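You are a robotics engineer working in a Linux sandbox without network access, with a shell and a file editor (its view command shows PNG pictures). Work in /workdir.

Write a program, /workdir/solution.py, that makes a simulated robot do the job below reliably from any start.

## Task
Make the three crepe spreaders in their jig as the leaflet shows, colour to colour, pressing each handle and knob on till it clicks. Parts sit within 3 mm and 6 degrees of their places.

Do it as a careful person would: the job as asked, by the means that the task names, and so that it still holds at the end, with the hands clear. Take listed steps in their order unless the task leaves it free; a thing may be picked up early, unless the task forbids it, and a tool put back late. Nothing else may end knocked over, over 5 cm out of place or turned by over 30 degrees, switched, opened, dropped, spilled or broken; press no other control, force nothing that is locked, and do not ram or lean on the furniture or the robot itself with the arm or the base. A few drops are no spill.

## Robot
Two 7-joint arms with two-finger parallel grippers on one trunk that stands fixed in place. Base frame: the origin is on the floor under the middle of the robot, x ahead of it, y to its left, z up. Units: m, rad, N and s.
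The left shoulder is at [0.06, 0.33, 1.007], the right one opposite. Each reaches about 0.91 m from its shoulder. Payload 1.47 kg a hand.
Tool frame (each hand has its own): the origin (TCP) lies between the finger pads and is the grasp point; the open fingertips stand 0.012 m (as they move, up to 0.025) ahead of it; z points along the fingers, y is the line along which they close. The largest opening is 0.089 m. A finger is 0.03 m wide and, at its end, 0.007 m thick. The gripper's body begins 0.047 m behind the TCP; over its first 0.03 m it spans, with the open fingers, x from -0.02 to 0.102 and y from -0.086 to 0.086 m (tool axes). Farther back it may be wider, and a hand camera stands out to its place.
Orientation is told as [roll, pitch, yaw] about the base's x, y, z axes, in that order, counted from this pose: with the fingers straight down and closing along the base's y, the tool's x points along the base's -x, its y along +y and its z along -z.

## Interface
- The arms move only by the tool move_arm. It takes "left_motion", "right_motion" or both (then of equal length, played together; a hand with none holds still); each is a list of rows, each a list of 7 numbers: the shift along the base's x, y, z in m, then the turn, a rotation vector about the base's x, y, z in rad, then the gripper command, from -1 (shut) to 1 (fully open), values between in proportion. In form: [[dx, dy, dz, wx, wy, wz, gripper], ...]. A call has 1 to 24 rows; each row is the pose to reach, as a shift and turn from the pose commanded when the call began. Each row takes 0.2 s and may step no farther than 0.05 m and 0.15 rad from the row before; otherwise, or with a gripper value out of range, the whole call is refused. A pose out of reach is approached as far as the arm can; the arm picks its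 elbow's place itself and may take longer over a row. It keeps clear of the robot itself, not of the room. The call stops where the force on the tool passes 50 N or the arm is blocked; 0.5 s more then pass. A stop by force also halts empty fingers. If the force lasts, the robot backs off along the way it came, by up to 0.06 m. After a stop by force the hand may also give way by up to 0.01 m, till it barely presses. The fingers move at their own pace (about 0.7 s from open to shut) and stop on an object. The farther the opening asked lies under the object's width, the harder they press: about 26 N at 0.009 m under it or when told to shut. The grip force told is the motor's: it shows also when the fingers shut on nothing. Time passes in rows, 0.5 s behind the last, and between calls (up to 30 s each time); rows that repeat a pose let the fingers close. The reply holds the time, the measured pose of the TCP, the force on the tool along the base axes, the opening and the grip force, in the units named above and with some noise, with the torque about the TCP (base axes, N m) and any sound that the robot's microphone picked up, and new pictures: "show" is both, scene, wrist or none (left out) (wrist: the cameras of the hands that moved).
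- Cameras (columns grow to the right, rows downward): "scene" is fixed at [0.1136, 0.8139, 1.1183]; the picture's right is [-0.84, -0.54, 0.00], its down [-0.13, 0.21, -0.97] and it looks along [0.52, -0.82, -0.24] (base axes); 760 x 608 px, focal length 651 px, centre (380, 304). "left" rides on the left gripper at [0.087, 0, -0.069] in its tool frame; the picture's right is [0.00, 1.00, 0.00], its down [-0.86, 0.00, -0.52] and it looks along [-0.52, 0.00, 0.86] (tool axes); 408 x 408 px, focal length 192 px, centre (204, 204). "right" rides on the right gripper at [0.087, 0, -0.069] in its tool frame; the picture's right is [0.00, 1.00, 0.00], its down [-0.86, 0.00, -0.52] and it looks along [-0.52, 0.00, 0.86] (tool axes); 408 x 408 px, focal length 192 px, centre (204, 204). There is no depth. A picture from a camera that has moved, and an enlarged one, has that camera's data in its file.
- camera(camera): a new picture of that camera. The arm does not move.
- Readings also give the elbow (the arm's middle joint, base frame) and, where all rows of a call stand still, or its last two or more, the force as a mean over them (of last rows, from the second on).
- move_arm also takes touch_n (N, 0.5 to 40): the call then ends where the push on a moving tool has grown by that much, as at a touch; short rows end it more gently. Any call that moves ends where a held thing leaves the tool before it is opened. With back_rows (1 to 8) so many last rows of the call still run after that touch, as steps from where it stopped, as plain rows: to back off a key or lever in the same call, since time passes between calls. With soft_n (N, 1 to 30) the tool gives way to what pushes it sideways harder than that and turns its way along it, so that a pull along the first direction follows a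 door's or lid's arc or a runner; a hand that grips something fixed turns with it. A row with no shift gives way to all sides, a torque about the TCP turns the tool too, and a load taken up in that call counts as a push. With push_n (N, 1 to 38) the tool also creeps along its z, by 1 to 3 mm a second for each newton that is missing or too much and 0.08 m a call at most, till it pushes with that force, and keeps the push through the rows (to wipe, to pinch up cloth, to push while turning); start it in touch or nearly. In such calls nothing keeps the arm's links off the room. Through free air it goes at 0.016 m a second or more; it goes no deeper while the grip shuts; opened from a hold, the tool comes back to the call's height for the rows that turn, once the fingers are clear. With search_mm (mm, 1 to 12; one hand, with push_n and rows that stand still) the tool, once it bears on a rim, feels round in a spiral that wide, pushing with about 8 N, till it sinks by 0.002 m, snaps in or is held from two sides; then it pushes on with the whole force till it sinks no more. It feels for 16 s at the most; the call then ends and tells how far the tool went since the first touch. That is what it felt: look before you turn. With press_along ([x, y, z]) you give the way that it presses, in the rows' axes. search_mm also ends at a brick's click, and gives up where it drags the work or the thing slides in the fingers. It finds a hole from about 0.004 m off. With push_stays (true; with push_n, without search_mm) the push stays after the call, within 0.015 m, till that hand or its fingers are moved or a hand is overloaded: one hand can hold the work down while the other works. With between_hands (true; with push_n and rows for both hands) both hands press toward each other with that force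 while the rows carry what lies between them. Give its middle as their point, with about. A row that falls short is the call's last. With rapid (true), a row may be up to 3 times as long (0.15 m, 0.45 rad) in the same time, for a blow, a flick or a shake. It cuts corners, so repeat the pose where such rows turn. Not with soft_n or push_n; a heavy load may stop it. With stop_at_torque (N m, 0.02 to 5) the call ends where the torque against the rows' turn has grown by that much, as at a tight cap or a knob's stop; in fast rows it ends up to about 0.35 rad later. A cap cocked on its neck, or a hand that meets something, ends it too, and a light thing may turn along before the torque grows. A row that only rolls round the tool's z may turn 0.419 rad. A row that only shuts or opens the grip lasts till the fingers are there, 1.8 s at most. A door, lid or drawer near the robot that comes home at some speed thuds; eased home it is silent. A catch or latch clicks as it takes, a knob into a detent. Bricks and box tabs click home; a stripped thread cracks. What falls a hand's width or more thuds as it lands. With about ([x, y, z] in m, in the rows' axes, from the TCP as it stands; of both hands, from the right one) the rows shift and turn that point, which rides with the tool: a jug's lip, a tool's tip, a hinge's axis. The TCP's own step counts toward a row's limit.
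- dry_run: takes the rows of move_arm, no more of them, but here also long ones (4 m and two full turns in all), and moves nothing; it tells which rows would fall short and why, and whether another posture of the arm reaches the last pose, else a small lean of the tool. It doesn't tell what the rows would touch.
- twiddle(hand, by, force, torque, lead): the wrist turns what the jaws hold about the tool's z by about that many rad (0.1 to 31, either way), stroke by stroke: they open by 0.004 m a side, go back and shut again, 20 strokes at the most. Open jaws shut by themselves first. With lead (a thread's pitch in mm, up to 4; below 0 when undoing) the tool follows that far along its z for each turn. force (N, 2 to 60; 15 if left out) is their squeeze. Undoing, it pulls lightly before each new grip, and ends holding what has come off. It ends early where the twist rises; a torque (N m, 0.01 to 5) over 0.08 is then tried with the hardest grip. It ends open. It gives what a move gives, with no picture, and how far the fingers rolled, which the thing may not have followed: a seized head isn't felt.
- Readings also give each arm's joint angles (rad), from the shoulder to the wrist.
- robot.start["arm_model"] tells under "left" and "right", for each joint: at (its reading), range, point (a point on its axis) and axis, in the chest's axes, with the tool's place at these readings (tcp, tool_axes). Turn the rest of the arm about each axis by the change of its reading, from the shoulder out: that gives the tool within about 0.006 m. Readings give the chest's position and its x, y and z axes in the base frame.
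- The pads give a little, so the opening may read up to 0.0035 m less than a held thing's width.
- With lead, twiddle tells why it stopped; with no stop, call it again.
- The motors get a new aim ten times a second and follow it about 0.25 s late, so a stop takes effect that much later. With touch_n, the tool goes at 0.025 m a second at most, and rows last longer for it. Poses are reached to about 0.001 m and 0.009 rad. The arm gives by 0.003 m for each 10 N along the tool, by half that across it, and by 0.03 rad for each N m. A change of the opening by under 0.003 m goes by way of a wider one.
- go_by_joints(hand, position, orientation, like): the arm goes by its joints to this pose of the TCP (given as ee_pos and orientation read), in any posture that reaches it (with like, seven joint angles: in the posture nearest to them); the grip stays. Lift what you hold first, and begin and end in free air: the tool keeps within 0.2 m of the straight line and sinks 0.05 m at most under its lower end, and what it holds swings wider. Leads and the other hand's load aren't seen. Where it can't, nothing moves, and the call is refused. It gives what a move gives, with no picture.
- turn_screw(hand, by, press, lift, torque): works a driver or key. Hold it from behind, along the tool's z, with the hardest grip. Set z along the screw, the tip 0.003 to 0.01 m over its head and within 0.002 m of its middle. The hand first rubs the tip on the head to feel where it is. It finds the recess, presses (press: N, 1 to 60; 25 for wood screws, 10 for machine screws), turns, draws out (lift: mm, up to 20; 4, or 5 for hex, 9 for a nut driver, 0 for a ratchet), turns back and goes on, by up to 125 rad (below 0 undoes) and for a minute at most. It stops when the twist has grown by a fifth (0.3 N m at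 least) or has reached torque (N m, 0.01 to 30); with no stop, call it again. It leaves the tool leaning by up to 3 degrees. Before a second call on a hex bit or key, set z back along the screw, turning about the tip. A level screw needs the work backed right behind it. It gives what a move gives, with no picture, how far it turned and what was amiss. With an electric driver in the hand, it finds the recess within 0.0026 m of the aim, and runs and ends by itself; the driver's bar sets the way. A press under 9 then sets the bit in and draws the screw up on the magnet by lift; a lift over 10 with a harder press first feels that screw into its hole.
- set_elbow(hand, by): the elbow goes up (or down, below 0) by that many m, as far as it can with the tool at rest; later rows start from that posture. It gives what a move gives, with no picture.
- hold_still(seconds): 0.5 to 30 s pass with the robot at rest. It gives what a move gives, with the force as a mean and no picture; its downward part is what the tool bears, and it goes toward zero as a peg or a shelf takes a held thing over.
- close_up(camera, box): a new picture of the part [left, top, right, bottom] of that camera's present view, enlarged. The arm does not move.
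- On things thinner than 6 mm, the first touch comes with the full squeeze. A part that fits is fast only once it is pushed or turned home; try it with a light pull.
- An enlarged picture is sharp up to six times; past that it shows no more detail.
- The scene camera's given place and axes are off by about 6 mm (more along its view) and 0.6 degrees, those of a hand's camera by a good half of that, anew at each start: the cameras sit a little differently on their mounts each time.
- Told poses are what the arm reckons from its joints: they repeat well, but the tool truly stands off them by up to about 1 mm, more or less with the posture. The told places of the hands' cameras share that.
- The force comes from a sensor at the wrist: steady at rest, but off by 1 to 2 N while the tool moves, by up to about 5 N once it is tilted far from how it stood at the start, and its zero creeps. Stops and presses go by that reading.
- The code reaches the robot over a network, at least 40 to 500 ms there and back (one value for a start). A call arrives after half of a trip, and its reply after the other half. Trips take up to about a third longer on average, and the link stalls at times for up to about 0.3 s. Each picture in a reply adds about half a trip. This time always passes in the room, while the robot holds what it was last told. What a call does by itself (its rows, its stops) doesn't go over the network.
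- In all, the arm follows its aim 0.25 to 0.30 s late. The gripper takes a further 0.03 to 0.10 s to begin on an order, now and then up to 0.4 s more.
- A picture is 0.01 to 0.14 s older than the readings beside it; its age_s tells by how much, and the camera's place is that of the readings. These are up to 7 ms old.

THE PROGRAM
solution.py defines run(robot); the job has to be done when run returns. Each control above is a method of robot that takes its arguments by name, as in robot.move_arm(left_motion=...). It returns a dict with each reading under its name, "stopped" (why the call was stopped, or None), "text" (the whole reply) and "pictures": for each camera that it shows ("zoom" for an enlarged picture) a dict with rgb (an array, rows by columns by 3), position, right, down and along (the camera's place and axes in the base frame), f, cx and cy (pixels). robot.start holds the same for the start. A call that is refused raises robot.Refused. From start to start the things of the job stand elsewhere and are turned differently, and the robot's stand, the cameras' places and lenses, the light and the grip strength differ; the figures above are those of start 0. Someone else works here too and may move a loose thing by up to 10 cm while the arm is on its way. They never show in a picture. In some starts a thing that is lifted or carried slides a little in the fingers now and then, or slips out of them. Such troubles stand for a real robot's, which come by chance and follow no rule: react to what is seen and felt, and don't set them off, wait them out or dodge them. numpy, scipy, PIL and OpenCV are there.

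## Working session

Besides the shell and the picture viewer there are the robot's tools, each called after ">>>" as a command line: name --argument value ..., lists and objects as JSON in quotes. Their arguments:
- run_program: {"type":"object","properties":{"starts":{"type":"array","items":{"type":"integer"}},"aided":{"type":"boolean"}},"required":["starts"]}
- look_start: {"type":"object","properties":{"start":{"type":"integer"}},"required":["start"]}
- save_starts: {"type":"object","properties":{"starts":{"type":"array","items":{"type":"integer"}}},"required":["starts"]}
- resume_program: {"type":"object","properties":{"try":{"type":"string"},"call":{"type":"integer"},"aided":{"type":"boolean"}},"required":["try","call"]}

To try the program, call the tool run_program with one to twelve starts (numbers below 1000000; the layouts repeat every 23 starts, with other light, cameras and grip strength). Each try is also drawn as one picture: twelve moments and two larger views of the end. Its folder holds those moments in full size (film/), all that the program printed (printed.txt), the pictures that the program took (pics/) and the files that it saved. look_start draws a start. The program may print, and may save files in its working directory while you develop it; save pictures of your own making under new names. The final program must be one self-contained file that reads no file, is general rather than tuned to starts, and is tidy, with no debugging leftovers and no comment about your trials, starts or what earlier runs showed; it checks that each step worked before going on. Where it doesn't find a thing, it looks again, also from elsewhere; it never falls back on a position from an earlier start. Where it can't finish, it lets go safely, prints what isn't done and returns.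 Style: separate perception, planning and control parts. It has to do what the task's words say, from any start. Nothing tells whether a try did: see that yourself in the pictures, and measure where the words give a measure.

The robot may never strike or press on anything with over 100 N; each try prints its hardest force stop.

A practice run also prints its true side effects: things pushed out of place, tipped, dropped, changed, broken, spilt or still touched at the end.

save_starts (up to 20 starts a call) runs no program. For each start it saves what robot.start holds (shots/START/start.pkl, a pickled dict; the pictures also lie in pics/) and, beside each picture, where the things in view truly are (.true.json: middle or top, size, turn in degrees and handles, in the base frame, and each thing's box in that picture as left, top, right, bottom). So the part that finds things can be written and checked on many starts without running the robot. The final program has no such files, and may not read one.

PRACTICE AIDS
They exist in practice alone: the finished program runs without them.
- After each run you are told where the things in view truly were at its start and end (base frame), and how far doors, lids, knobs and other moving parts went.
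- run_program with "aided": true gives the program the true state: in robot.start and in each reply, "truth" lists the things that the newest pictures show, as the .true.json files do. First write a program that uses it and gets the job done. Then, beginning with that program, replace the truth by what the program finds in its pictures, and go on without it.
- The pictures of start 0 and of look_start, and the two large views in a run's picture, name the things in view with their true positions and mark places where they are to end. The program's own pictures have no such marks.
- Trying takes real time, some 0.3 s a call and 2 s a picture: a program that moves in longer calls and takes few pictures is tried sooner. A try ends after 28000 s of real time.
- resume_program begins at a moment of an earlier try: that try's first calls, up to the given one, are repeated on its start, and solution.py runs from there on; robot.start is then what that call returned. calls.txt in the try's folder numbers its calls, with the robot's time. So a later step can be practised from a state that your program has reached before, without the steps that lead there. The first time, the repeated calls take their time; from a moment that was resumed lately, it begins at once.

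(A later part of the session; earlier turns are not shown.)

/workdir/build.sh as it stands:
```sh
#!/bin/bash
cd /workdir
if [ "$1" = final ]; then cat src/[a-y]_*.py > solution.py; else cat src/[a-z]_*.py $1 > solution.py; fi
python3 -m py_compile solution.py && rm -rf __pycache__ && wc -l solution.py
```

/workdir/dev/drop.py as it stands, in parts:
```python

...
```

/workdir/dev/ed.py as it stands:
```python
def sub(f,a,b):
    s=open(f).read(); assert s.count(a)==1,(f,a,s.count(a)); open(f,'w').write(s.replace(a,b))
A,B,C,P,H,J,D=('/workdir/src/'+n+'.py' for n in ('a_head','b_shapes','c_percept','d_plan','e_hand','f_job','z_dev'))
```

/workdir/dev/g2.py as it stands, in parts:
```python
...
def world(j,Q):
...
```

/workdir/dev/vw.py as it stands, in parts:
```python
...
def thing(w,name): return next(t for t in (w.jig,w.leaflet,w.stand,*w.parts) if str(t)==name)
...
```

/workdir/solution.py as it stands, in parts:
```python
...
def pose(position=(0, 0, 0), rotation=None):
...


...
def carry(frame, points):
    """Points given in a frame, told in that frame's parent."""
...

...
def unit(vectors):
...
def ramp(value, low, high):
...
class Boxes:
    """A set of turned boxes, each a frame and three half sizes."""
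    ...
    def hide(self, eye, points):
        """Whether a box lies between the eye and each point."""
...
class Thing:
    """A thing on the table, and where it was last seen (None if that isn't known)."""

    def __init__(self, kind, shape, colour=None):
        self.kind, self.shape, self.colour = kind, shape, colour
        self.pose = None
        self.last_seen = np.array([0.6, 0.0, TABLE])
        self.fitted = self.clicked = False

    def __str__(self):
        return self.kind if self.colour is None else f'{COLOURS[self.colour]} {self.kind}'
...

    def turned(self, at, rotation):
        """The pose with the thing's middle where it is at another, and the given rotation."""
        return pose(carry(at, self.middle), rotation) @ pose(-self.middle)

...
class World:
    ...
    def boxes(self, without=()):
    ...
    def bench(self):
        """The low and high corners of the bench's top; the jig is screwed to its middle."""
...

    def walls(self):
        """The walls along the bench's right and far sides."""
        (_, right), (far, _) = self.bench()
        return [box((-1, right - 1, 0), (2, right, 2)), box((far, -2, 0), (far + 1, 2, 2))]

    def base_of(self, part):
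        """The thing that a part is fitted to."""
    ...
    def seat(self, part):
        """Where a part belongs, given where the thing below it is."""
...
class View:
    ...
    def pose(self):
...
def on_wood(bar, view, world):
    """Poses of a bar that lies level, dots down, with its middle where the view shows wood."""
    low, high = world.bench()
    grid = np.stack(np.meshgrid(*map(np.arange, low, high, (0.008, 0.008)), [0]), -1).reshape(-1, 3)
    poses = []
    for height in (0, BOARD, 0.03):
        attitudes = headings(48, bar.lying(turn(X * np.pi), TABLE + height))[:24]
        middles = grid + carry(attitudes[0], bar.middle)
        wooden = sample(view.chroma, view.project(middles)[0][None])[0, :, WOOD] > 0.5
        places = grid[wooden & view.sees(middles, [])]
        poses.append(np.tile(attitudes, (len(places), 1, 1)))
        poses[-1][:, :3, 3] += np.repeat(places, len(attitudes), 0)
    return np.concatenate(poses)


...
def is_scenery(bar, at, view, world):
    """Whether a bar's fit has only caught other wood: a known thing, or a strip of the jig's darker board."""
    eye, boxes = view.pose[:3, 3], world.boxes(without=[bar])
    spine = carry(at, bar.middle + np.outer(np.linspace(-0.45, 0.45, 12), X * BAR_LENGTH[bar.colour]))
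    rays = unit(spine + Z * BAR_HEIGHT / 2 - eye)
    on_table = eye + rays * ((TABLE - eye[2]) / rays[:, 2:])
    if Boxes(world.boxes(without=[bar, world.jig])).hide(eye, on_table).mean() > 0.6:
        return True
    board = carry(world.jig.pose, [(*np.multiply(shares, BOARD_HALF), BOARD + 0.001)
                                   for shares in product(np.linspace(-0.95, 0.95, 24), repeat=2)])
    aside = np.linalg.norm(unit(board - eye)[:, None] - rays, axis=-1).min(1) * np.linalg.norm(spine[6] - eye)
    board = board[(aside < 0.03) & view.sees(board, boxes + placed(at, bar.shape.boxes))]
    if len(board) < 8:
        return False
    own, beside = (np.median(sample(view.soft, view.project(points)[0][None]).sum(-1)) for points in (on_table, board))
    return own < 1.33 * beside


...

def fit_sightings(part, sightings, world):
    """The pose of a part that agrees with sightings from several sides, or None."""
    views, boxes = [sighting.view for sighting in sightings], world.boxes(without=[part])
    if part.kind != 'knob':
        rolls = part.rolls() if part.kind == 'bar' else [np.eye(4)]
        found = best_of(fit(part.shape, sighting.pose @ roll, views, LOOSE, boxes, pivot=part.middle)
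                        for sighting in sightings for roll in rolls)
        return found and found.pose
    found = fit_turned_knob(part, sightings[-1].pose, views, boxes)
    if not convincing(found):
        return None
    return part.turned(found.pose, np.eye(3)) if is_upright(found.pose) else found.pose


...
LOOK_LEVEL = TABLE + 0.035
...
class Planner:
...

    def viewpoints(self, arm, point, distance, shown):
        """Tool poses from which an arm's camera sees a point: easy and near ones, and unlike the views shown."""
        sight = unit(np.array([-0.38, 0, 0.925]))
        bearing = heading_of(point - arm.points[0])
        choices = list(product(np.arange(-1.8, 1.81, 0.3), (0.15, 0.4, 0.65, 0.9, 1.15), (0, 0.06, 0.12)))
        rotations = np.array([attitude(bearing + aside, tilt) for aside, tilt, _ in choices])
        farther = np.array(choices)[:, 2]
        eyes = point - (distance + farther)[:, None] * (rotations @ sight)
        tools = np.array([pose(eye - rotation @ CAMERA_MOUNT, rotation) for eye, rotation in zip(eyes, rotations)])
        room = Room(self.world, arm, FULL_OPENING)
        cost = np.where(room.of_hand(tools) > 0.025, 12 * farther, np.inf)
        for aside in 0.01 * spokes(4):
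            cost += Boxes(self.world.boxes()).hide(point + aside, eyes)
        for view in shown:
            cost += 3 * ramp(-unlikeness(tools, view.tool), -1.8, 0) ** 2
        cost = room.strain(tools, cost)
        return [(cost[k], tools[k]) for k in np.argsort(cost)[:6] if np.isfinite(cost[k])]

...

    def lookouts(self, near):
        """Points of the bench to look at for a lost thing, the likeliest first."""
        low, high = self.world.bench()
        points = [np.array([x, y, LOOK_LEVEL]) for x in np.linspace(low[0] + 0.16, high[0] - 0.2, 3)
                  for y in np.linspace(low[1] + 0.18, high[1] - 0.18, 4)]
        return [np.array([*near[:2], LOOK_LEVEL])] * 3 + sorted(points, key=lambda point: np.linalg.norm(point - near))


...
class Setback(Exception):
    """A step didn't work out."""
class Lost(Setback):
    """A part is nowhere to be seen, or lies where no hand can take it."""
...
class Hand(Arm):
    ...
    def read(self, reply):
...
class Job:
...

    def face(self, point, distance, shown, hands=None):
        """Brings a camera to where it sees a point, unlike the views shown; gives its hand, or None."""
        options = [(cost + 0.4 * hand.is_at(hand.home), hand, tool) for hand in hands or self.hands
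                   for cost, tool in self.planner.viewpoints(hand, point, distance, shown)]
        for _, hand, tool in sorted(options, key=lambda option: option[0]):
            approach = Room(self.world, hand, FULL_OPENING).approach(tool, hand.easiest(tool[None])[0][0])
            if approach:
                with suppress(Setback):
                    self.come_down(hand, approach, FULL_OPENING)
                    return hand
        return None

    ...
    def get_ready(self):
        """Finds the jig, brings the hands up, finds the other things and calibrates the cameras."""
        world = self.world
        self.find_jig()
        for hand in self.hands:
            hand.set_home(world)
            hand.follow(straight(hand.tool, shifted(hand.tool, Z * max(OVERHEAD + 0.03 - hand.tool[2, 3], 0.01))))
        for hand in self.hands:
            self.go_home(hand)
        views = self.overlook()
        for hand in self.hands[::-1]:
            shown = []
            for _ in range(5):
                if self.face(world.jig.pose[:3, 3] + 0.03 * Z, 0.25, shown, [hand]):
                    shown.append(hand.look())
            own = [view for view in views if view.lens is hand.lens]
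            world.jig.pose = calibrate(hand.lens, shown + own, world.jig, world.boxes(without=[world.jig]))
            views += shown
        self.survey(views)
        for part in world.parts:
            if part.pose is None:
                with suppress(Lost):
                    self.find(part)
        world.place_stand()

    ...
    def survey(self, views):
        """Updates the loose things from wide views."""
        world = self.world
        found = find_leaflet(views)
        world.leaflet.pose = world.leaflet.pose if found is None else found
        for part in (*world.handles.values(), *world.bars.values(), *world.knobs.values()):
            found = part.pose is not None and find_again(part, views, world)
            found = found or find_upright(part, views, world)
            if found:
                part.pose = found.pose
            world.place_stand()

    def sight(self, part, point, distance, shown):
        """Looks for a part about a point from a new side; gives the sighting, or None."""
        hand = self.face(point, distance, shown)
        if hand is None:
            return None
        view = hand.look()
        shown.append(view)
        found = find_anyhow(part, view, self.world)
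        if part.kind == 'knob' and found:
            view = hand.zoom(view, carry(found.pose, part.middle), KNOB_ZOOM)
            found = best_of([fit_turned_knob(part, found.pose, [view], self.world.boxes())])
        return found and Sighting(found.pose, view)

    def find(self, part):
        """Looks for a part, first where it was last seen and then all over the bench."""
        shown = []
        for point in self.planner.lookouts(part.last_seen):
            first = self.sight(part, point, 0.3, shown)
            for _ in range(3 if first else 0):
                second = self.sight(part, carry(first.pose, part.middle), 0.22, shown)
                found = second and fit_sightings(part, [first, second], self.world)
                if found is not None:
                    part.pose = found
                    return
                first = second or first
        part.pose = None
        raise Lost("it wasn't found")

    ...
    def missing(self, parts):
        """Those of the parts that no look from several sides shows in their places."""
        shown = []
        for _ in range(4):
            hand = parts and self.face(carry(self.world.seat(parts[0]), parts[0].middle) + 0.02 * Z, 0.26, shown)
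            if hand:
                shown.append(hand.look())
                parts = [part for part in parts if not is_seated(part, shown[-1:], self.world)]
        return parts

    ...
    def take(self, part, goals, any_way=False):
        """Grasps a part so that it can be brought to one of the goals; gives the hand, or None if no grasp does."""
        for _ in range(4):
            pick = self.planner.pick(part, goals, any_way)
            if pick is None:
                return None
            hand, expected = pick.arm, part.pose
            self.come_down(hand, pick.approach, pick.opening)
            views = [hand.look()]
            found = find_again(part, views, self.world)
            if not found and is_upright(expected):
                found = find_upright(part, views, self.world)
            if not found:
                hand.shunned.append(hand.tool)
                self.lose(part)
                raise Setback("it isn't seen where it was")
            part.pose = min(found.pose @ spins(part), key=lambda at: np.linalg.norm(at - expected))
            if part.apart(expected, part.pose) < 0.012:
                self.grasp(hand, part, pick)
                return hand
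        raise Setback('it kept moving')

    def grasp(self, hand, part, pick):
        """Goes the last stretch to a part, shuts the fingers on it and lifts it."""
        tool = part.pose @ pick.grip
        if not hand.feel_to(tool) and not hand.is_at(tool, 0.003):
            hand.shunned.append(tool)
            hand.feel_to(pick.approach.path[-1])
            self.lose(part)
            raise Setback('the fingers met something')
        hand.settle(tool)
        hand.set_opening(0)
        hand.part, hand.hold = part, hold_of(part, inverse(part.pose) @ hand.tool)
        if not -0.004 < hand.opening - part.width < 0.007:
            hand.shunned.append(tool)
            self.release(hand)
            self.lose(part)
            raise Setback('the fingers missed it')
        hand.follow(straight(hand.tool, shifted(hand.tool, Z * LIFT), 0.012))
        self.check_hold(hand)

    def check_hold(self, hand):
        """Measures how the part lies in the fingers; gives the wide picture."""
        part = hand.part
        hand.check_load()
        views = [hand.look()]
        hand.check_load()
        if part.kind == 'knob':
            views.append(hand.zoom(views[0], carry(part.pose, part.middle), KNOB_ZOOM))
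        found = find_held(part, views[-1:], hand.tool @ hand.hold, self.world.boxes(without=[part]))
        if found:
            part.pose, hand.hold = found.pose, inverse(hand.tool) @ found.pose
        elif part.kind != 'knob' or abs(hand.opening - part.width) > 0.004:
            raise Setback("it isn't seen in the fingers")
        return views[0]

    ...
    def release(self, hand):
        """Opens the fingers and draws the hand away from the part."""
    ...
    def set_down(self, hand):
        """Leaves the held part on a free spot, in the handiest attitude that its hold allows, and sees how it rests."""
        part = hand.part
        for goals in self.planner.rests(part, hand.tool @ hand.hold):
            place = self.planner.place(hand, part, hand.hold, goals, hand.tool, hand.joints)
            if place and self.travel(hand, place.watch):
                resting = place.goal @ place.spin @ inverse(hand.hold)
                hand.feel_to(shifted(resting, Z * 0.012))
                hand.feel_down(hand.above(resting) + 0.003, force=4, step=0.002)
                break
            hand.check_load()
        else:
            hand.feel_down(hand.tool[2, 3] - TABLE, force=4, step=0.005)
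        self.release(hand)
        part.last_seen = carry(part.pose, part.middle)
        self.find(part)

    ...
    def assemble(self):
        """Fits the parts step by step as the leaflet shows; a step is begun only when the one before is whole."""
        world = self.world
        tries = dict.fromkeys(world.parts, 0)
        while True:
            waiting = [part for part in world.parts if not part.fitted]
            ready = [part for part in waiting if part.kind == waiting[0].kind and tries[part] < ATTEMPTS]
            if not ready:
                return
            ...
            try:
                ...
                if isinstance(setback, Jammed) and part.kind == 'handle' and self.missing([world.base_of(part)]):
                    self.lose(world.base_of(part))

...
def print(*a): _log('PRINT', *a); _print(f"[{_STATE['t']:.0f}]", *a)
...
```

```bash
cd /workdir; cat > /tmp/e1.py <<'EOF'
exec(open('/workdir/dev/ed.py').read())
sub(B,'''    """A thing on the table, and where it was last seen (None if that isn't known)."""
''','''    """A thing on the table, and its pose (None if that isn't known). A doubted pose only counts as an obstacle."""
''')
sub(B,"        self.fitted = self.clicked = False\n","        self.doubted = self.fitted = self.clicked = False\n")
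sub(B,'''    def turned(self, at, rotation):''','''    def doubt(self):
        """Notes that the thing has to be looked for before it is handled again."""
        self.last_seen, self.doubted, self.fitted = carry(self.pose, self.middle), True, False

    def turned(self, at, rotation):''')
sub(B,'''    def walls(self):''','''    def on_bench(self, points):
        low, high = self.bench()
        return ((points[:, :2] > low) & (points[:, :2] < high)).all(1)

    def walls(self):''')
sub(C,'''        low, high = world.bench()
        scores *= ((middles[:, :2] > low) & (middles[:, :2] < high)).all(1)
''','''        scores *= world.on_bench(middles)
''')
sub(C,'''    """Whether a bar's fit has only caught other wood: a known thing, or a strip of the jig's darker board."""''',
'''    """Whether a bar's fit has only caught other wood: beyond the bench, on a known thing, or on the jig's board."""''')
sub(C,'''    if Boxes(world.boxes(without=[bar, world.jig])).hide(eye, on_table).mean() > 0.6:
        return True
''','''    covered = Boxes(world.boxes(without=[bar, world.jig])).hide(eye, on_table)
    if covered.mean() > 0.6 or world.on_bench(on_table).mean() < 0.3:
        return True
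''')
sub(C,'''def fit_sightings(part, sightings, world):''','''def bears_out(part, at, sighting):
    """Whether a pose lies on the line of sight along which the part was sighted."""
    eye = sighting.view.pose[:3, 3]
    aside = np.cross(carry(at, part.middle) - eye, unit(carry(sighting.pose, part.middle) - eye))
    return np.linalg.norm(aside) < 0.03


def fit_sightings(part, sightings, world):''')
sub(C,'''        return found and found.pose
    found = fit_turned_knob''','''        return found.pose if found and all(bears_out(part, found.pose, sighting) for sighting in sightings) else None
    found = fit_turned_knob''')
sub(P,'''    def viewpoints(self, arm, point, distance, shown):
        """Tool poses from which an arm's camera sees a point: easy and near ones, and unlike the views shown."""''',
'''    def viewpoints(self, arm, thing, point, distance, shown):
        """Tool poses from which a camera sees a thing at a point: easy and near ones, and unlike the views shown."""''')
sub(P,'''            cost += Boxes(self.world.boxes()).hide(point + aside, eyes)
''','''            cost += Boxes(self.world.boxes(without=[thing])).hide(point + aside, eyes)
        if thing.kind in ('bar', 'handle') and thing.pose is not None:
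            lengthwise = thing.pose[:3, thing.shape.boxes[0][1].argmax()]
            cost += 3 * ramp(np.abs(rotations @ sight @ lengthwise), 0.7, 0.9)
''')
sub(P,'''    def lookouts(self, near):
        """Points of the bench to look at for a lost thing, the likeliest first."""
        low, high = self.world.bench()
''','''    def lookouts(self, part):
        """Points of the bench to look at for a lost part, the likeliest first."""
        low, high = self.world.bench()
        near = np.array([*part.last_seen[:2], LOOK_LEVEL]) if part.pose is None else part.last_seen
''')
sub(P,'''        return [np.array([*near[:2], LOOK_LEVEL])] * 3 + sorted(''','''        return [near] * 3 + sorted(''')
sub(J,'''    def face(self, point, distance, shown, hands=None):
        """Brings a camera to where it sees a point, unlike the views shown; gives its hand, or None."""''',
'''    def face(self, thing, point, distance, shown, hands=None):
        """Brings a camera to where it sees a thing at a point, unlike the views shown; gives its hand, or None."""''')
sub(J,"self.planner.viewpoints(hand, point, distance, shown)]","self.planner.viewpoints(hand, thing, point, distance, shown)]")
sub(J,"self.face(world.jig.pose[:3, 3] + 0.03 * Z,","self.face(world.jig, world.jig.pose[:3, 3] + 0.03 * Z,")
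sub(J,"hand = self.face(point, distance, shown)","hand = self.face(part, point, distance, shown)")
sub(J,"self.planner.lookouts(part.last_seen)","self.planner.lookouts(part)")
sub(J,'''                    part.pose = found
                    return
                first = second or first
        part.pose = None
        raise Lost("it wasn't found")

    def lose(self, part):
        part.last_seen, part.pose, part.fitted = carry(part.pose, part.middle), None, False
''','''                    part.pose, part.doubted = found, False
                    return
                first = second or first
        raise Lost("it wasn't found")
''')
sub(J,'''            hand = parts and self.face(carry(self.world.seat(parts[0]), parts[0].middle) + 0.02 * Z, 0.26, shown)
''','''            hand = parts and self.face(parts[0], carry(self.world.seat(parts[0]), parts[0].middle), 0.27, shown)
''')
sub(J,'''        part.last_seen = carry(part.pose, part.middle)
        self.find(part)''','''        part.doubt()
        self.find(part)''')
sub(J,'''                self.release(hand)
                self.lose(part)

    def assemble''','''                self.release(hand)
                part.doubt()
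                part.pose = None

    def assemble''')
sub(J,"        if part.pose is None:\n            self.find(part)\n        if part.kind != 'bar'","        if part.pose is None or part.doubted:\n            self.find(part)\n        if part.kind != 'bar'")
sub(J,"self.lose(world.base_of(part))","world.base_of(part).doubt()")
sub(J,'''            raise Setback("it isn't seen in the fingers")''','''            hand.shunned.append(hand.tool)
            raise Setback("it isn't seen in the fingers")''')
s=open(J).read(); print(s.count('self.lose(part)')); open(J,'w').write(s.replace('self.lose(part)','part.doubt()'))
EOF
python3 /tmp/e1.py; grep -n "lose\b" src/*.py dev/res.py dev/pl*.py; ./build.sh dev/drop.py; python3 -c "
import ast;ast.parse(open('/workdir/solution.py').read())"; cat dev/anyhow.py
```

```text
5
src/b_shapes.py:51:    glossy   whether its rim, seen from close by, mirrors the room and shows no colour of its own
src/c_percept.py:471:    """A loose thing close to where it is thought to be, or None."""
src/d_plan.py:79:            if not np.allclose(a, b, atol=1e-4):
src/d_plan.py:466:        """A few points of the table with room around them for a part, close to a point."""
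2169 solution.py
exec(open('/workdir/dev/vw.py').read())
import re
# anyhow.py KIND RUN...: replay find_anyhow calls
for run in sys.argv[2:]:
    V=loadviews(run);out=[]
    for l in open(glob.glob(f'/workdir/runs/{run}*/log.txt')[0]):
        m=re.search(r'find_anyhow (\w+ %s) v\[(\d+)\]'%sys.argv[1],l)
        if not m: continue
        v=V[int(m.group(2))];w=world_at(v);p=thing(w,m.group(1));t=truth(v,m.group(1));t0=time.time()
        f=find_anyhow(p,v,w);vis=t and v.sees(np.array([t['centre']])+Z*.013,w.boxes([p]))[0]
        if f is None: out.append(f"{m.group(2)}:{'MISS' if vis else '-'}")
        else:
            e=np.linalg.norm(carry(f.pose,p.middle)-t['centre'])*1000 if t else 999
            out.append(f"{m.group(2)}:{'ok' if e<25 else 'FALSE'}({e:.0f},{np.degrees(angle_between(f.pose[:3,2],Z)):.0f}/{t and t['tilt']},{f.support:.2f},{f.error:.2f})")
    print(run,*out,f'{time.time()-t0:.1f}s' if out else '',flush=True)
```

```bash
cd /workdir; export OMP_NUM_THREADS=1 OPENBLAS_NUM_THREADS=1; timeout 560 python3 dev/anyhow.py bar 017_start87 017_start85 2>&1 | cut -c1-1800
```

```text
017_start87 17:ok(2,3/0,1.00,0.26) 18:ok(3,1/0,1.00,0.25) 26:ok(3,86/90,1.00,0.09) 27:ok(5,90/90,1.00,0.12) 30:ok(3,89/90,1.00,0.15) 31:ok(2,89/90,1.00,0.19) 34:MISS 35:- 36:- 37:ok(5,88/90,0.98,0.20) 39:MISS 40:- 41:- 42:MISS 43:MISS 44:MISS 45:- 46:MISS 47:MISS 48:ok(4,89/90,0.92,0.28) 49:FALSE(70,98/90,0.94,0.28) 50:ok(2,90/90,1.00,0.21) 51:- 52:MISS 53:MISS 54:- 55:- 56:- 57:- 58:FALSE(317,167/90,0.81,0.36) 59:- 60:- 61:- 62:- 63:- 64:- 65:- 66:- 67:- 68:- 69:- 70:- 71:- 74:ok(8,168/90,0.99,0.10) 75:ok(12,94/90,0.91,0.13) 78:ok(2,90/90,1.00,0.10) 79:ok(1,90/90,1.00,0.13) 82:ok(2,90/90,0.95,0.19) 83:ok(2,90/90,1.00,0.09) 86:ok(1,5/0,1.00,0.25) 87:ok(2,2/0,1.00,0.22) 90:ok(2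,2/0,0.93,0.31) 91:ok(2,1/0,0.99,0.21) 97:ok(1,4/0,1.00,0.30) 98:ok(2,1/0,0.99,0.22) 0.8s
017_start85 27:ok(5,96/90,0.93,0.19) 28:ok(3,96/90,0.87,0.32) 30:ok(13,95/90,0.91,0.14) 31:ok(7,92/90,0.93,0.23) 34:MISS 35:ok(9,90/90,1.00,0.13) 36:ok(9,90/90,0.95,0.38) 39:ok(4,90/90,1.00,0.14) 40:ok(2,89/90,0.98,0.30) 1.2s
```

>>> run_program --starts '[88,89,90,91,92,93,94,95,96,97,98,99]' --aided true

```text
start 88: the program ran to its end; ended at 697 s after 326 calls; force stops 0; side effects: none; picture: runs/018_start88/film.png
truly, at the start (base frame, m): short spreader bar middle [0.698, 0.375, 0.75], turned 175.0 degrees; medium spreader bar middle [0.49, 0.302, 0.75], turned 21.0 degrees; long spreader bar middle [0.661, 0.211, 0.75], turned 96.0 degrees; short spreader handle middle [0.708, -0.302, 0.821], turned -119.0 degrees; red handle knob middle [0.589, -0.206, 0.755], turned 52.0 degrees; medium spreader handle middle [0.757, -0.214, 0.831], turned -119.0 degrees; green handle knob middle [0.598, -0.429, 0.755], turned -101.0 degrees; long spreader handle middle [0.732, -0.258, 0.841], turned -119.0 degrees; blue handle knob middle [0.833, -0.078, 0.755], turned 140.0 degrees; handle stand middle [0.732, -0.258, 0.751], turned -119.0 degrees
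truly, at the end (base frame, m): short spreader bar middle [0.64, 0.111, 0.762], turned 90.0 degrees; medium spreader bar middle [0.639, 0.026, 0.762], turned 90.0 degrees; long spreader bar middle [0.641, -0.059, 0.762], turned 90.0 degrees; short spreader handle middle [0.64, 0.111, 0.831], turned -52.0 degrees; red handle knob middle [0.64, 0.111, 0.907], turned 52.0 degrees; medium spreader handle middle [0.639, 0.026, 0.841], turned -35.0 degrees; green handle knob middle [0.639, 0.026, 0.927], turned -54.0 degrees; long spreader handle middle [0.641, -0.059, 0.851], turned -105.0 degrees; blue handle knob middle [0.641, -0.059, 0.947], turned -173.0 degrees; handle stand middle [0.732, -0.258, 0.751], turned -119.0 degrees
[323] (let go of red handle)
[327] red handle: it slipped out
[431] (let go of green handle)
[697] All three spreaders are made.

start 89: the program ran to its end; ended at 711 s after 358 calls; force stops 0; side effects: none; picture: runs/018_start89/film.png
truly, at the start (base frame, m): short spreader bar middle [0.706, 0.196, 0.75], turned -142.0 degrees; medium spreader bar middle [0.408, 0.162, 0.75], turned 158.0 degrees; long spreader bar middle [0.37, 0.013, 0.75], turned 104.0 degrees; short spreader handle middle [0.588, -0.43, 0.821], turned -103.0 degrees; red handle knob middle [0.468, -0.147, 0.755], turned 70.0 degrees; medium spreader handle middle [0.611, -0.332, 0.831], turned -103.0 degrees; green handle knob middle [0.724, -0.352, 0.755], turned 61.0 degrees; long spreader handle middle [0.599, -0.381, 0.841], turned -103.0 degrees; blue handle knob middle [0.911, -0.277, 0.755], turned -30.0 degrees
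truly, at the end (base frame, m): short spreader bar middle [0.641, 0.01, 0.762], turned -90.0 degrees; medium spreader bar middle [0.641, -0.075, 0.762], turned 90.0 degrees; long spreader bar middle [0.641, -0.16, 0.762], turned 90.0 degrees; short spreader handle middle [0.641, 0.01, 0.831], turned -103.0 degrees; red handle knob middle [0.641, 0.01, 0.907], turned 50.0 degrees; medium spreader handle middle [0.641, -0.075, 0.841], turned -58.0 degrees; green handle knob middle [0.641, -0.075, 0.927], turned 58.0 degrees; long spreader handle middle [0.641, -0.16, 0.851], turned -92.0 degrees; blue handle knob middle [0.641, -0.16, 0.947], turned -68.0 degrees; handle stand middle [0.606, -0.342, 0.751], turned -100.0 degrees
[332] (let go of green handle)
[346] green handle: it isn't seen in the fingers
[597] (let go of blue knob)
[601] blue knob: it slipped out
[711] All three spreaders are made.

start 90: the program ran to its end; ended at 710 s after 371 calls; force stops 0; side effects: none; picture: runs/018_start90/film.png
truly, at the start (base frame, m): short spreader bar middle [0.578, 0.501, 0.75], turned -48.0 degrees; medium spreader bar middle [0.532, 0.303, 0.75], turned 44.0 degrees; long spreader bar middle [0.648, 0.327, 0.75], turned 5.0 degrees; short spreader handle middle [0.731, -0.268, 0.821], turned -99.0 degrees; red handle knob middle [0.657, -0.286, 0.755], turned 82.0 degrees; medium spreader handle middle [0.746, -0.169, 0.831], turned -99.0 degrees; green handle knob middle [0.407, -0.154, 0.755], turned 148.0 degrees; long spreader handle middle [0.739, -0.218, 0.841], turned -99.0 degrees; blue handle knob middle [0.536, -0.345, 0.755], turned -157.0 degrees
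truly, at the end (base frame, m): short spreader bar middle [0.641, 0.16, 0.762], turned -90.0 degrees; medium spreader bar middle [0.641, 0.075, 0.762], turned 90.0 degrees; long spreader bar middle [0.641, -0.009, 0.762], turned 90.0 degrees; short spreader handle middle [0.641, 0.16, 0.831], turned -70.0 degrees; red handle knob middle [0.641, 0.16, 0.907], turned 82.0 degrees; medium spreader handle middle [0.641, 0.075, 0.841], turned 68.0 degrees; green handle knob middle [0.641, 0.075, 0.927], turned 120.0 degrees; long spreader handle middle [0.641, -0.009, 0.851], turned -104.0 degrees; blue handle knob middle [0.641, -0.009, 0.947], turned -157.0 degrees; handle stand middle [0.739, -0.218, 0.751], turned -99.0 degrees
[156] (let go of red bar)
[159] red bar: it slipped out
[371] (let go of green handle)
[375] green handle: it slipped out
[710] All three spreaders are made.

start 91: the program ran to its end; ended at 968 s after 569 calls; force stops 1, the hardest at 58 N; side effects: none; picture: runs/018_start91/film.png
truly, at the start (base frame, m): short spreader bar middle [0.622, 0.257, 0.75], turned 50.0 degrees; medium spreader bar middle [0.467, 0.23, 0.75], turned 165.0 degrees; long spreader bar middle [0.702, 0.442, 0.75], turned 109.0 degrees; short spreader handle middle [0.664, -0.287, 0.821], turned -71.0 degrees; red handle knob middle [0.439, -0.258, 0.755], turned 28.0 degrees; medium spreader handle middle [0.631, -0.193, 0.831], turned -71.0 degrees; green handle knob middle [0.842, -0.173, 0.755], turned -111.0 degrees; long spreader handle middle [0.647, -0.24, 0.841], turned -71.0 degrees; blue handle knob middle [0.613, -0.389, 0.755], turned -10.0 degrees; handle stand middle [0.647, -0.24, 0.751], turned -71.0 degrees
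truly, at the end (base frame, m): short spreader bar middle [0.641, 0.111, 0.762], turned 90.0 degrees; medium spreader bar middle [0.641, 0.025, 0.762], turned 90.0 degrees; long spreader bar middle [0.64, -0.059, 0.762], turned 90.0 degrees; short spreader handle middle [0.641, 0.111, 0.831], turned -146.0 degrees; red handle knob middle [0.641, 0.111, 0.907], turned 30.0 degrees; medium spreader handle middle [0.641, 0.025, 0.841], turned 2.0 degrees; green handle knob middle [0.641, 0.025, 0.927], turned -122.0 degrees; long spreader handle middle [0.64, -0.059, 0.851], turned 26.0 degrees; blue handle knob middle [0.64, -0.059, 0.947], turned 8.0 degrees; handle stand middle [0.466, -0.213, 0.751], turned -60.0 degrees
[144] (let go of red bar)
[147] red bar: it slipped out
[233] (let go of green bar)
[236] green bar: it slipped out
[360] red handle: it slipped out
[444] (let go of green handle)
[448] green handle: it isn't seen in the fingers
[534] blue handle: the way down was blocked
[543] blue handle: it isn't seen where it was
[610] (let go of blue handle)
[669] red knob: the fingers met something
[710] red knob: the fingers met something
[753] (let go of red knob)
[756] red knob: it slipped out
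[845] green knob: it slipped out
[968] All three spreaders are made.

start 92: the program ran to its end; ended at 746 s after 362 calls; force stops 0; side effects: none; picture: runs/018_start92/film.png
truly, at the start (base frame, m): short spreader bar middle [0.768, 0.23, 0.75], turned -173.0 degrees; medium spreader bar middle [0.446, 0.106, 0.75], turned -25.0 degrees; long spreader bar middle [0.665, 0.173, 0.75], turned -39.0 degrees; short spreader handle middle [0.616, -0.428, 0.821], turned -98.0 degrees; red handle knob middle [0.52, -0.382, 0.755], turned 130.0 degrees; medium spreader handle middle [0.631, -0.329, 0.831], turned -98.0 degrees; green handle knob middle [0.658, -0.505, 0.755], turned -175.0 degrees; long spreader handle middle [0.624, -0.378, 0.841], turned -98.0 degrees; blue handle knob middle [0.448, -0.226, 0.755], turned 148.0 degrees; handle stand middle [0.624, -0.378, 0.751], turned -98.0 degrees
truly, at the end (base frame, m): short spreader bar middle [0.641, 0.01, 0.762], turned -90.0 degrees; medium spreader bar middle [0.64, -0.074, 0.762], turned -90.0 degrees; long spreader bar middle [0.641, -0.16, 0.762], turned -90.0 degrees; short spreader handle middle [0.641, 0.01, 0.831], turned -100.0 degrees; red handle knob middle [0.641, 0.01, 0.907], turned 160.0 degrees; medium spreader handle middle [0.64, -0.074, 0.841], turned -99.0 degrees; green handle knob middle [0.64, -0.074, 0.927], turned -160.0 degrees; long spreader handle middle [0.641, -0.16, 0.851], turned -97.0 degrees; blue handle knob middle [0.643, -0.11, 0.767], turned 125.0 degrees; handle stand middle [0.624, -0.377, 0.751], turned -98.0 degrees
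[152] (let go of red bar)
[156] red bar: it slipped out
[353] (let go of green handle)
[357] green handle: it isn't seen in the fingers
[580] (let go of blue knob)
[583] blue knob: it slipped out
[606] blue knob: no grasp was found
[656] blue knob: no grasp was found
[704] blue knob: no grasp was found
[746] Not done: blue knob

start 93: the program ran to its end; ended at 855 s after 394 calls; force stops 0; side effects: none; picture: runs/018_start93/film.png
truly, at the start (base frame, m): short spreader bar middle [0.684, 0.269, 0.75], turned -163.0 degrees; medium spreader bar middle [0.461, 0.087, 0.75], turned 136.0 degrees; long spreader bar middle [0.586, 0.25, 0.75], turned -29.0 degrees; short spreader handle middle [0.681, -0.431, 0.821], turned -103.0 degrees; red handle knob middle [0.593, -0.431, 0.755], turned -4.0 degrees; medium spreader handle middle [0.704, -0.333, 0.831], turned -103.0 degrees; green handle knob middle [0.788, -0.358, 0.755], turned 28.0 degrees; long spreader handle middle [0.693, -0.382, 0.841], turned -103.0 degrees; blue handle knob middle [0.726, -0.513, 0.755], turned -143.0 degrees
truly, at the end (base frame, m): short spreader bar middle [0.64, 0.011, 0.762], turned -90.0 degrees; medium spreader bar middle [0.641, -0.074, 0.762], turned 90.0 degrees; long spreader bar middle [0.641, -0.16, 0.762], turned 90.0 degrees; short spreader handle middle [0.64, 0.011, 0.831], turned -12.0 degrees; red handle knob middle [0.64, 0.011, 0.907], turned -4.0 degrees; medium spreader handle middle [0.641, -0.074, 0.841], turned -13.0 degrees; green handle knob middle [0.641, -0.074, 0.927], turned 31.0 degrees; long spreader handle middle [0.641, -0.16, 0.851], turned -100.0 degrees; blue handle knob middle [0.641, -0.16, 0.947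], turned -127.0 degrees; handle stand middle [0.692, -0.382, 0.751], turned -103.0 degrees
[213] (let go of green bar)
[217] green bar: it slipped out
[310] (let go of blue bar)
[313] blue bar: it slipped out
[505] (let go of red handle)
[508] red handle: it slipped out
[854] All three spreaders are made.

start 94: the program ran to its end; ended at 1333 s after 582 calls; force stops 0; side effects: none; picture: runs/018_start94/film.png
truly, at the start (base frame, m): short spreader bar middle [0.416, 0.223, 0.75], turned -158.0 degrees; medium spreader bar middle [0.529, 0.136, 0.75], turned 152.0 degrees; long spreader bar middle [0.684, 0.219, 0.75], turned -48.0 degrees; short spreader handle middle [0.706, -0.326, 0.821], turned -58.0 degrees; red handle knob middle [0.524, -0.27, 0.755], turned -98.0 degrees; medium spreader handle middle [0.653, -0.241, 0.831], turned -58.0 degrees; green handle knob middle [0.863, -0.309, 0.755], turned 131.0 degrees; long spreader handle middle [0.679, -0.283, 0.841], turned -58.0 degrees; blue handle knob middle [0.393, -0.391, 0.755], turned 173.0 degrees
truly, at the end (base frame, m): short spreader bar middle [0.64, 0.06, 0.762], turned -90.0 degrees; medium spreader bar middle [0.639, -0.025, 0.762], turned -90.0 degrees; long spreader bar middle [0.639, -0.11, 0.762], turned -90.0 degrees; short spreader handle middle [0.64, 0.06, 0.831], turned -177.0 degrees; red handle knob middle [0.64, 0.06, 0.907], turned -113.0 degrees; medium spreader handle middle [0.639, -0.025, 0.841], turned -30.0 degrees; green handle knob middle [0.639, -0.025, 0.927], turned 90.0 degrees; long spreader handle middle [0.639, -0.11, 0.851], turned -54.0 degrees; blue handle knob middle [0.639, -0.11, 0.947], turned 145.0 degrees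; handle stand middle [0.68, -0.284, 0.751], turned -57.0 degrees
[244] (let go of green bar)
[248] green bar: it slipped out
[634] blue bar: it slipped out
[895] (let go of red handle)
[899] red handle: it slipped out
[1155] (let go of green knob)
[1159] green knob: it slipped out
[1333] All three spreaders are made.

start 95: the program ran to its end; ended at 980 s after 505 calls; force stops 0; side effects: none; picture: runs/018_start95/film.png
truly, at the start (base frame, m): short spreader bar middle [0.746, 0.383, 0.75], turned -9.0 degrees; medium spreader bar middle [0.403, 0.127, 0.75], turned 20.0 degrees; long spreader bar middle [0.67, 0.388, 0.75], turned -17.0 degrees; short spreader handle middle [0.731, -0.277, 0.821], turned -92.0 degrees; red handle knob middle [0.435, -0.044, 0.755], turned 138.0 degrees; medium spreader handle middle [0.735, -0.177, 0.831], turned -92.0 degrees; green handle knob middle [0.581, -0.143, 0.755], turned -154.0 degrees; long spreader handle middle [0.733, -0.227, 0.841], turned -92.0 degrees; blue handle knob middle [0.612, -0.251, 0.755], turned -139.0 degrees; handle stand middle [0.733, -0.227, 0.751], turned -92.0 degrees
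truly, at the end (base frame, m): short spreader bar middle [0.641, 0.161, 0.762], turned -90.0 degrees; medium spreader bar middle [0.641, 0.076, 0.762], turned 90.0 degrees; long spreader bar middle [0.639, -0.01, 0.762], turned -90.0 degrees; short spreader handle middle [0.641, 0.161, 0.831], turned 55.0 degrees; red handle knob middle [0.641, 0.161, 0.907], turned 122.0 degrees; medium spreader handle middle [0.641, 0.076, 0.841], turned 170.0 degrees; green handle knob middle [0.641, 0.076, 0.927], turned 66.0 degrees; long spreader handle middle [0.639, -0.01, 0.851], turned -98.0 degrees; blue handle knob middle [0.639, -0.01, 0.947], turned -145.0 degrees; handle stand middle [0.733, -0.227, 0.751], turned -92.0 degrees
[293] (let go of red handle)
[296] red handle: it slipped out
[321] red handle: no grasp was found
[348] (let go of green handle)
[352] green handle: it slipped out
[697] (let go of green knob)
[700] green knob: it slipped out
[866] (let go of blue knob)
[869] blue knob: it slipped out
[980] All three spreaders are made.

start 96: the program ran to its end; ended at 621 s after 335 calls; force stops 0; side effects: none; picture: runs/018_start96/film.png
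truly, at the start (base frame, m): short spreader bar middle [0.741, 0.338, 0.75], turned 9.0 degrees; medium spreader bar middle [0.63, 0.395, 0.75], turned -23.0 degrees; long spreader bar middle [0.548, 0.212, 0.75], turned 94.0 degrees; short spreader handle middle [0.821, -0.263, 0.821], turned -59.0 degrees; red handle knob middle [0.605, -0.151, 0.755], turned -52.0 degrees; medium spreader handle middle [0.77, -0.177, 0.831], turned -59.0 degrees; green handle knob middle [0.677, -0.338, 0.755], turned 101.0 degrees; long spreader handle middle [0.795, -0.22, 0.841], turned -59.0 degrees; blue handle knob middle [0.481, 0.076, 0.755], turned 53.0 degrees; handle stand middle [0.795, -0.22, 0.751], turned -59.0 degrees
truly, at the end (base frame, m): short spreader bar middle [0.64, 0.111, 0.762], turned 90.0 degrees; medium spreader bar middle [0.64, 0.026, 0.762], turned -90.0 degrees; long spreader bar middle [0.64, -0.059, 0.762], turned 90.0 degrees; short spreader handle middle [0.64, 0.111, 0.831], turned -58.0 degrees; red handle knob middle [0.884, 0.085, 0.753], turned -166.0 degrees; medium spreader handle middle [0.64, 0.026, 0.841], turned -57.0 degrees; green handle knob middle [0.64, 0.026, 0.927], turned 101.0 degrees; long spreader handle middle [0.64, -0.059, 0.851], turned -59.0 degrees; blue handle knob middle [0.64, -0.059, 0.947], turned 82.0 degrees
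[187] (let go of green bar)
[190] green bar: it slipped out
[395] (let go of red knob)
[398] red knob: it slipped out
[430] red knob: no grasp was found
[569] red knob: no grasp was found
[594] red knob: no grasp was found
[621] Not done: red knob

start 97: the program ran to its end; ended at 984 s after 417 calls; force stops 0; side effects: none; picture: runs/018_start97/film.png
truly, at the start (base frame, m): short spreader bar middle [0.552, 0.449, 0.75], turned -44.0 degrees; medium spreader bar middle [0.461, 0.214, 0.75], turned -13.0 degrees; long spreader bar middle [0.672, 0.415, 0.75], turned -178.0 degrees; short spreader handle middle [0.719, -0.186, 0.821], turned -129.0 degrees; red handle knob middle [0.716, -0.361, 0.755], turned 51.0 degrees; medium spreader handle middle [0.782, -0.108, 0.831], turned -129.0 degrees; green handle knob middle [0.546, -0.16, 0.755], turned -106.0 degrees; long spreader handle middle [0.75, -0.147, 0.841], turned -129.0 degrees; blue handle knob middle [0.482, -0.178, 0.755], turned -2.0 degrees; handle stand middle [0.75, -0.147, 0.751], turned -129.0 degrees
truly, at the end (base frame, m): short spreader bar middle [0.639, 0.161, 0.762], turned -90.0 degrees; medium spreader bar middle [0.641, 0.075, 0.762], turned 90.0 degrees; long spreader bar middle [0.641, -0.01, 0.762], turned 90.0 degrees; short spreader handle middle [0.639, 0.161, 0.831], turned -125.0 degrees; red handle knob middle [0.716, -0.361, 0.755], turned 51.0 degrees; medium spreader handle middle [0.682, 0.121, 0.759], turned -70.0 degrees; green handle knob middle [0.546, -0.16, 0.755], turned -106.0 degrees; long spreader handle middle [0.641, -0.01, 0.851], turned -61.0 degrees; blue handle knob middle [0.482, -0.178, 0.755], turned -2.0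 degrees; spreader leaflet middle [0.842, 0.372, 0.873], turned -80.0 degrees
[273] (let go of green bar)
[277] green bar: it slipped out
[385] (let go of blue bar)
[389] blue bar: it slipped out
[550] (let go of green handle)
[554] green handle: it slipped out
[621] green handle: the fingers met something
[657] green handle: no grasp was found
[689] (let go of blue handle)
[693] blue handle: it isn't seen in the fingers
[922] green handle: no grasp was found
[962] green handle: no grasp was found
[984] Not done: green handle, red knob, green knob, blue knob

start 98: the program ran to its end; ended at 1265 s after 620 calls; force stops 0; side effects: none; picture: runs/018_start98/film.png
truly, at the start (base frame, m): short spreader bar middle [0.708, 0.181, 0.75], turned -109.0 degrees; medium spreader bar middle [0.587, 0.305, 0.75], turned 36.0 degrees; long spreader bar middle [0.515, 0.12, 0.75], turned -41.0 degrees; short spreader handle middle [0.732, -0.422, 0.821], turned -62.0 degrees; red handle knob middle [0.485, -0.434, 0.755], turned 112.0 degrees; medium spreader handle middle [0.685, -0.333, 0.831], turned -62.0 degrees; green handle knob middle [0.527, -0.49, 0.755], turned 77.0 degrees; long spreader handle middle [0.709, -0.378, 0.841], turned -62.0 degrees; blue handle knob middle [0.797, -0.141, 0.755], turned -40.0 degrees; handle stand middle [0.709, -0.378, 0.751], turned -62.0 degrees
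truly, at the end (base frame, m): short spreader bar middle [0.641, 0.011, 0.762], turned -90.0 degrees; medium spreader bar middle [0.641, -0.074, 0.762], turned 90.0 degrees; long spreader bar middle [0.639, -0.16, 0.762], turned -90.0 degrees; short spreader handle middle [0.641, 0.011, 0.831], turned -66.0 degrees; red handle knob middle [0.641, 0.011, 0.907], turned 155.0 degrees; medium spreader handle middle [0.641, -0.074, 0.841], turned -34.0 degrees; green handle knob middle [0.641, -0.074, 0.927], turned 104.0 degrees; long spreader handle middle [0.639, -0.16, 0.851], turned -1.0 degrees; blue handle knob middle [1.046, -0.675, 0.753], turned -16.0 degrees; handle stand middle [0.687, -0.328, 0.751], turned -62.0 degrees
[162] (let go of red bar)
[165] red bar: it slipped out
[224] red bar: it slipped out
[530] (let go of green bar)
[534] green bar: it slipped out
[712] red handle: it isn't seen where it was
[844] (let go of blue handle)
[915] (let go of red knob)
[919] red knob: it slipped out
[1077] blue knob: it slipped out
[1187] blue knob: no grasp was found
[1215] blue knob: no grasp was found
[1246] blue knob: no grasp was found
[1265] Not done: blue knob

start 99: the program ran to its end; ended at 521 s after 277 calls; force stops 0; side effects: none; picture: runs/018_start99/film.png
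truly, at the start (base frame, m): short spreader bar middle [0.577, 0.226, 0.75], turned 0.0 degrees; medium spreader bar middle [0.489, 0.353, 0.75], turned -13.0 degrees; long spreader bar middle [0.67, 0.363, 0.75], turned 166.0 degrees; short spreader handle middle [0.791, -0.301, 0.821], turned -111.0 degrees; red handle knob middle [0.546, -0.159, 0.755], turned 169.0 degrees; medium spreader handle middle [0.827, -0.208, 0.831], turned -111.0 degrees; green handle knob middle [0.483, -0.052, 0.755], turned -38.0 degrees; long spreader handle middle [0.809, -0.254, 0.841], turned -111.0 degrees; blue handle knob middle [0.713, -0.41, 0.755], turned -72.0 degrees
truly, at the end (base frame, m): short spreader bar middle [0.641, 0.11, 0.762], turned -90.0 degrees; medium spreader bar middle [0.64, 0.025, 0.762], turned -90.0 degrees; long spreader bar middle [0.641, -0.059, 0.762], turned 90.0 degrees; short spreader handle middle [0.641, 0.11, 0.831], turned -102.0 degrees; red handle knob middle [0.641, 0.11, 0.907], turned 167.0 degrees; medium spreader handle middle [0.64, 0.025, 0.841], turned -75.0 degrees; green handle knob middle [0.64, 0.025, 0.927], turned -74.0 degrees; long spreader handle middle [0.641, -0.059, 0.851], turned -105.0 degrees; blue handle knob middle [0.641, -0.059, 0.947], turned -56.0 degrees
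[521] All three spreaders are made.
```

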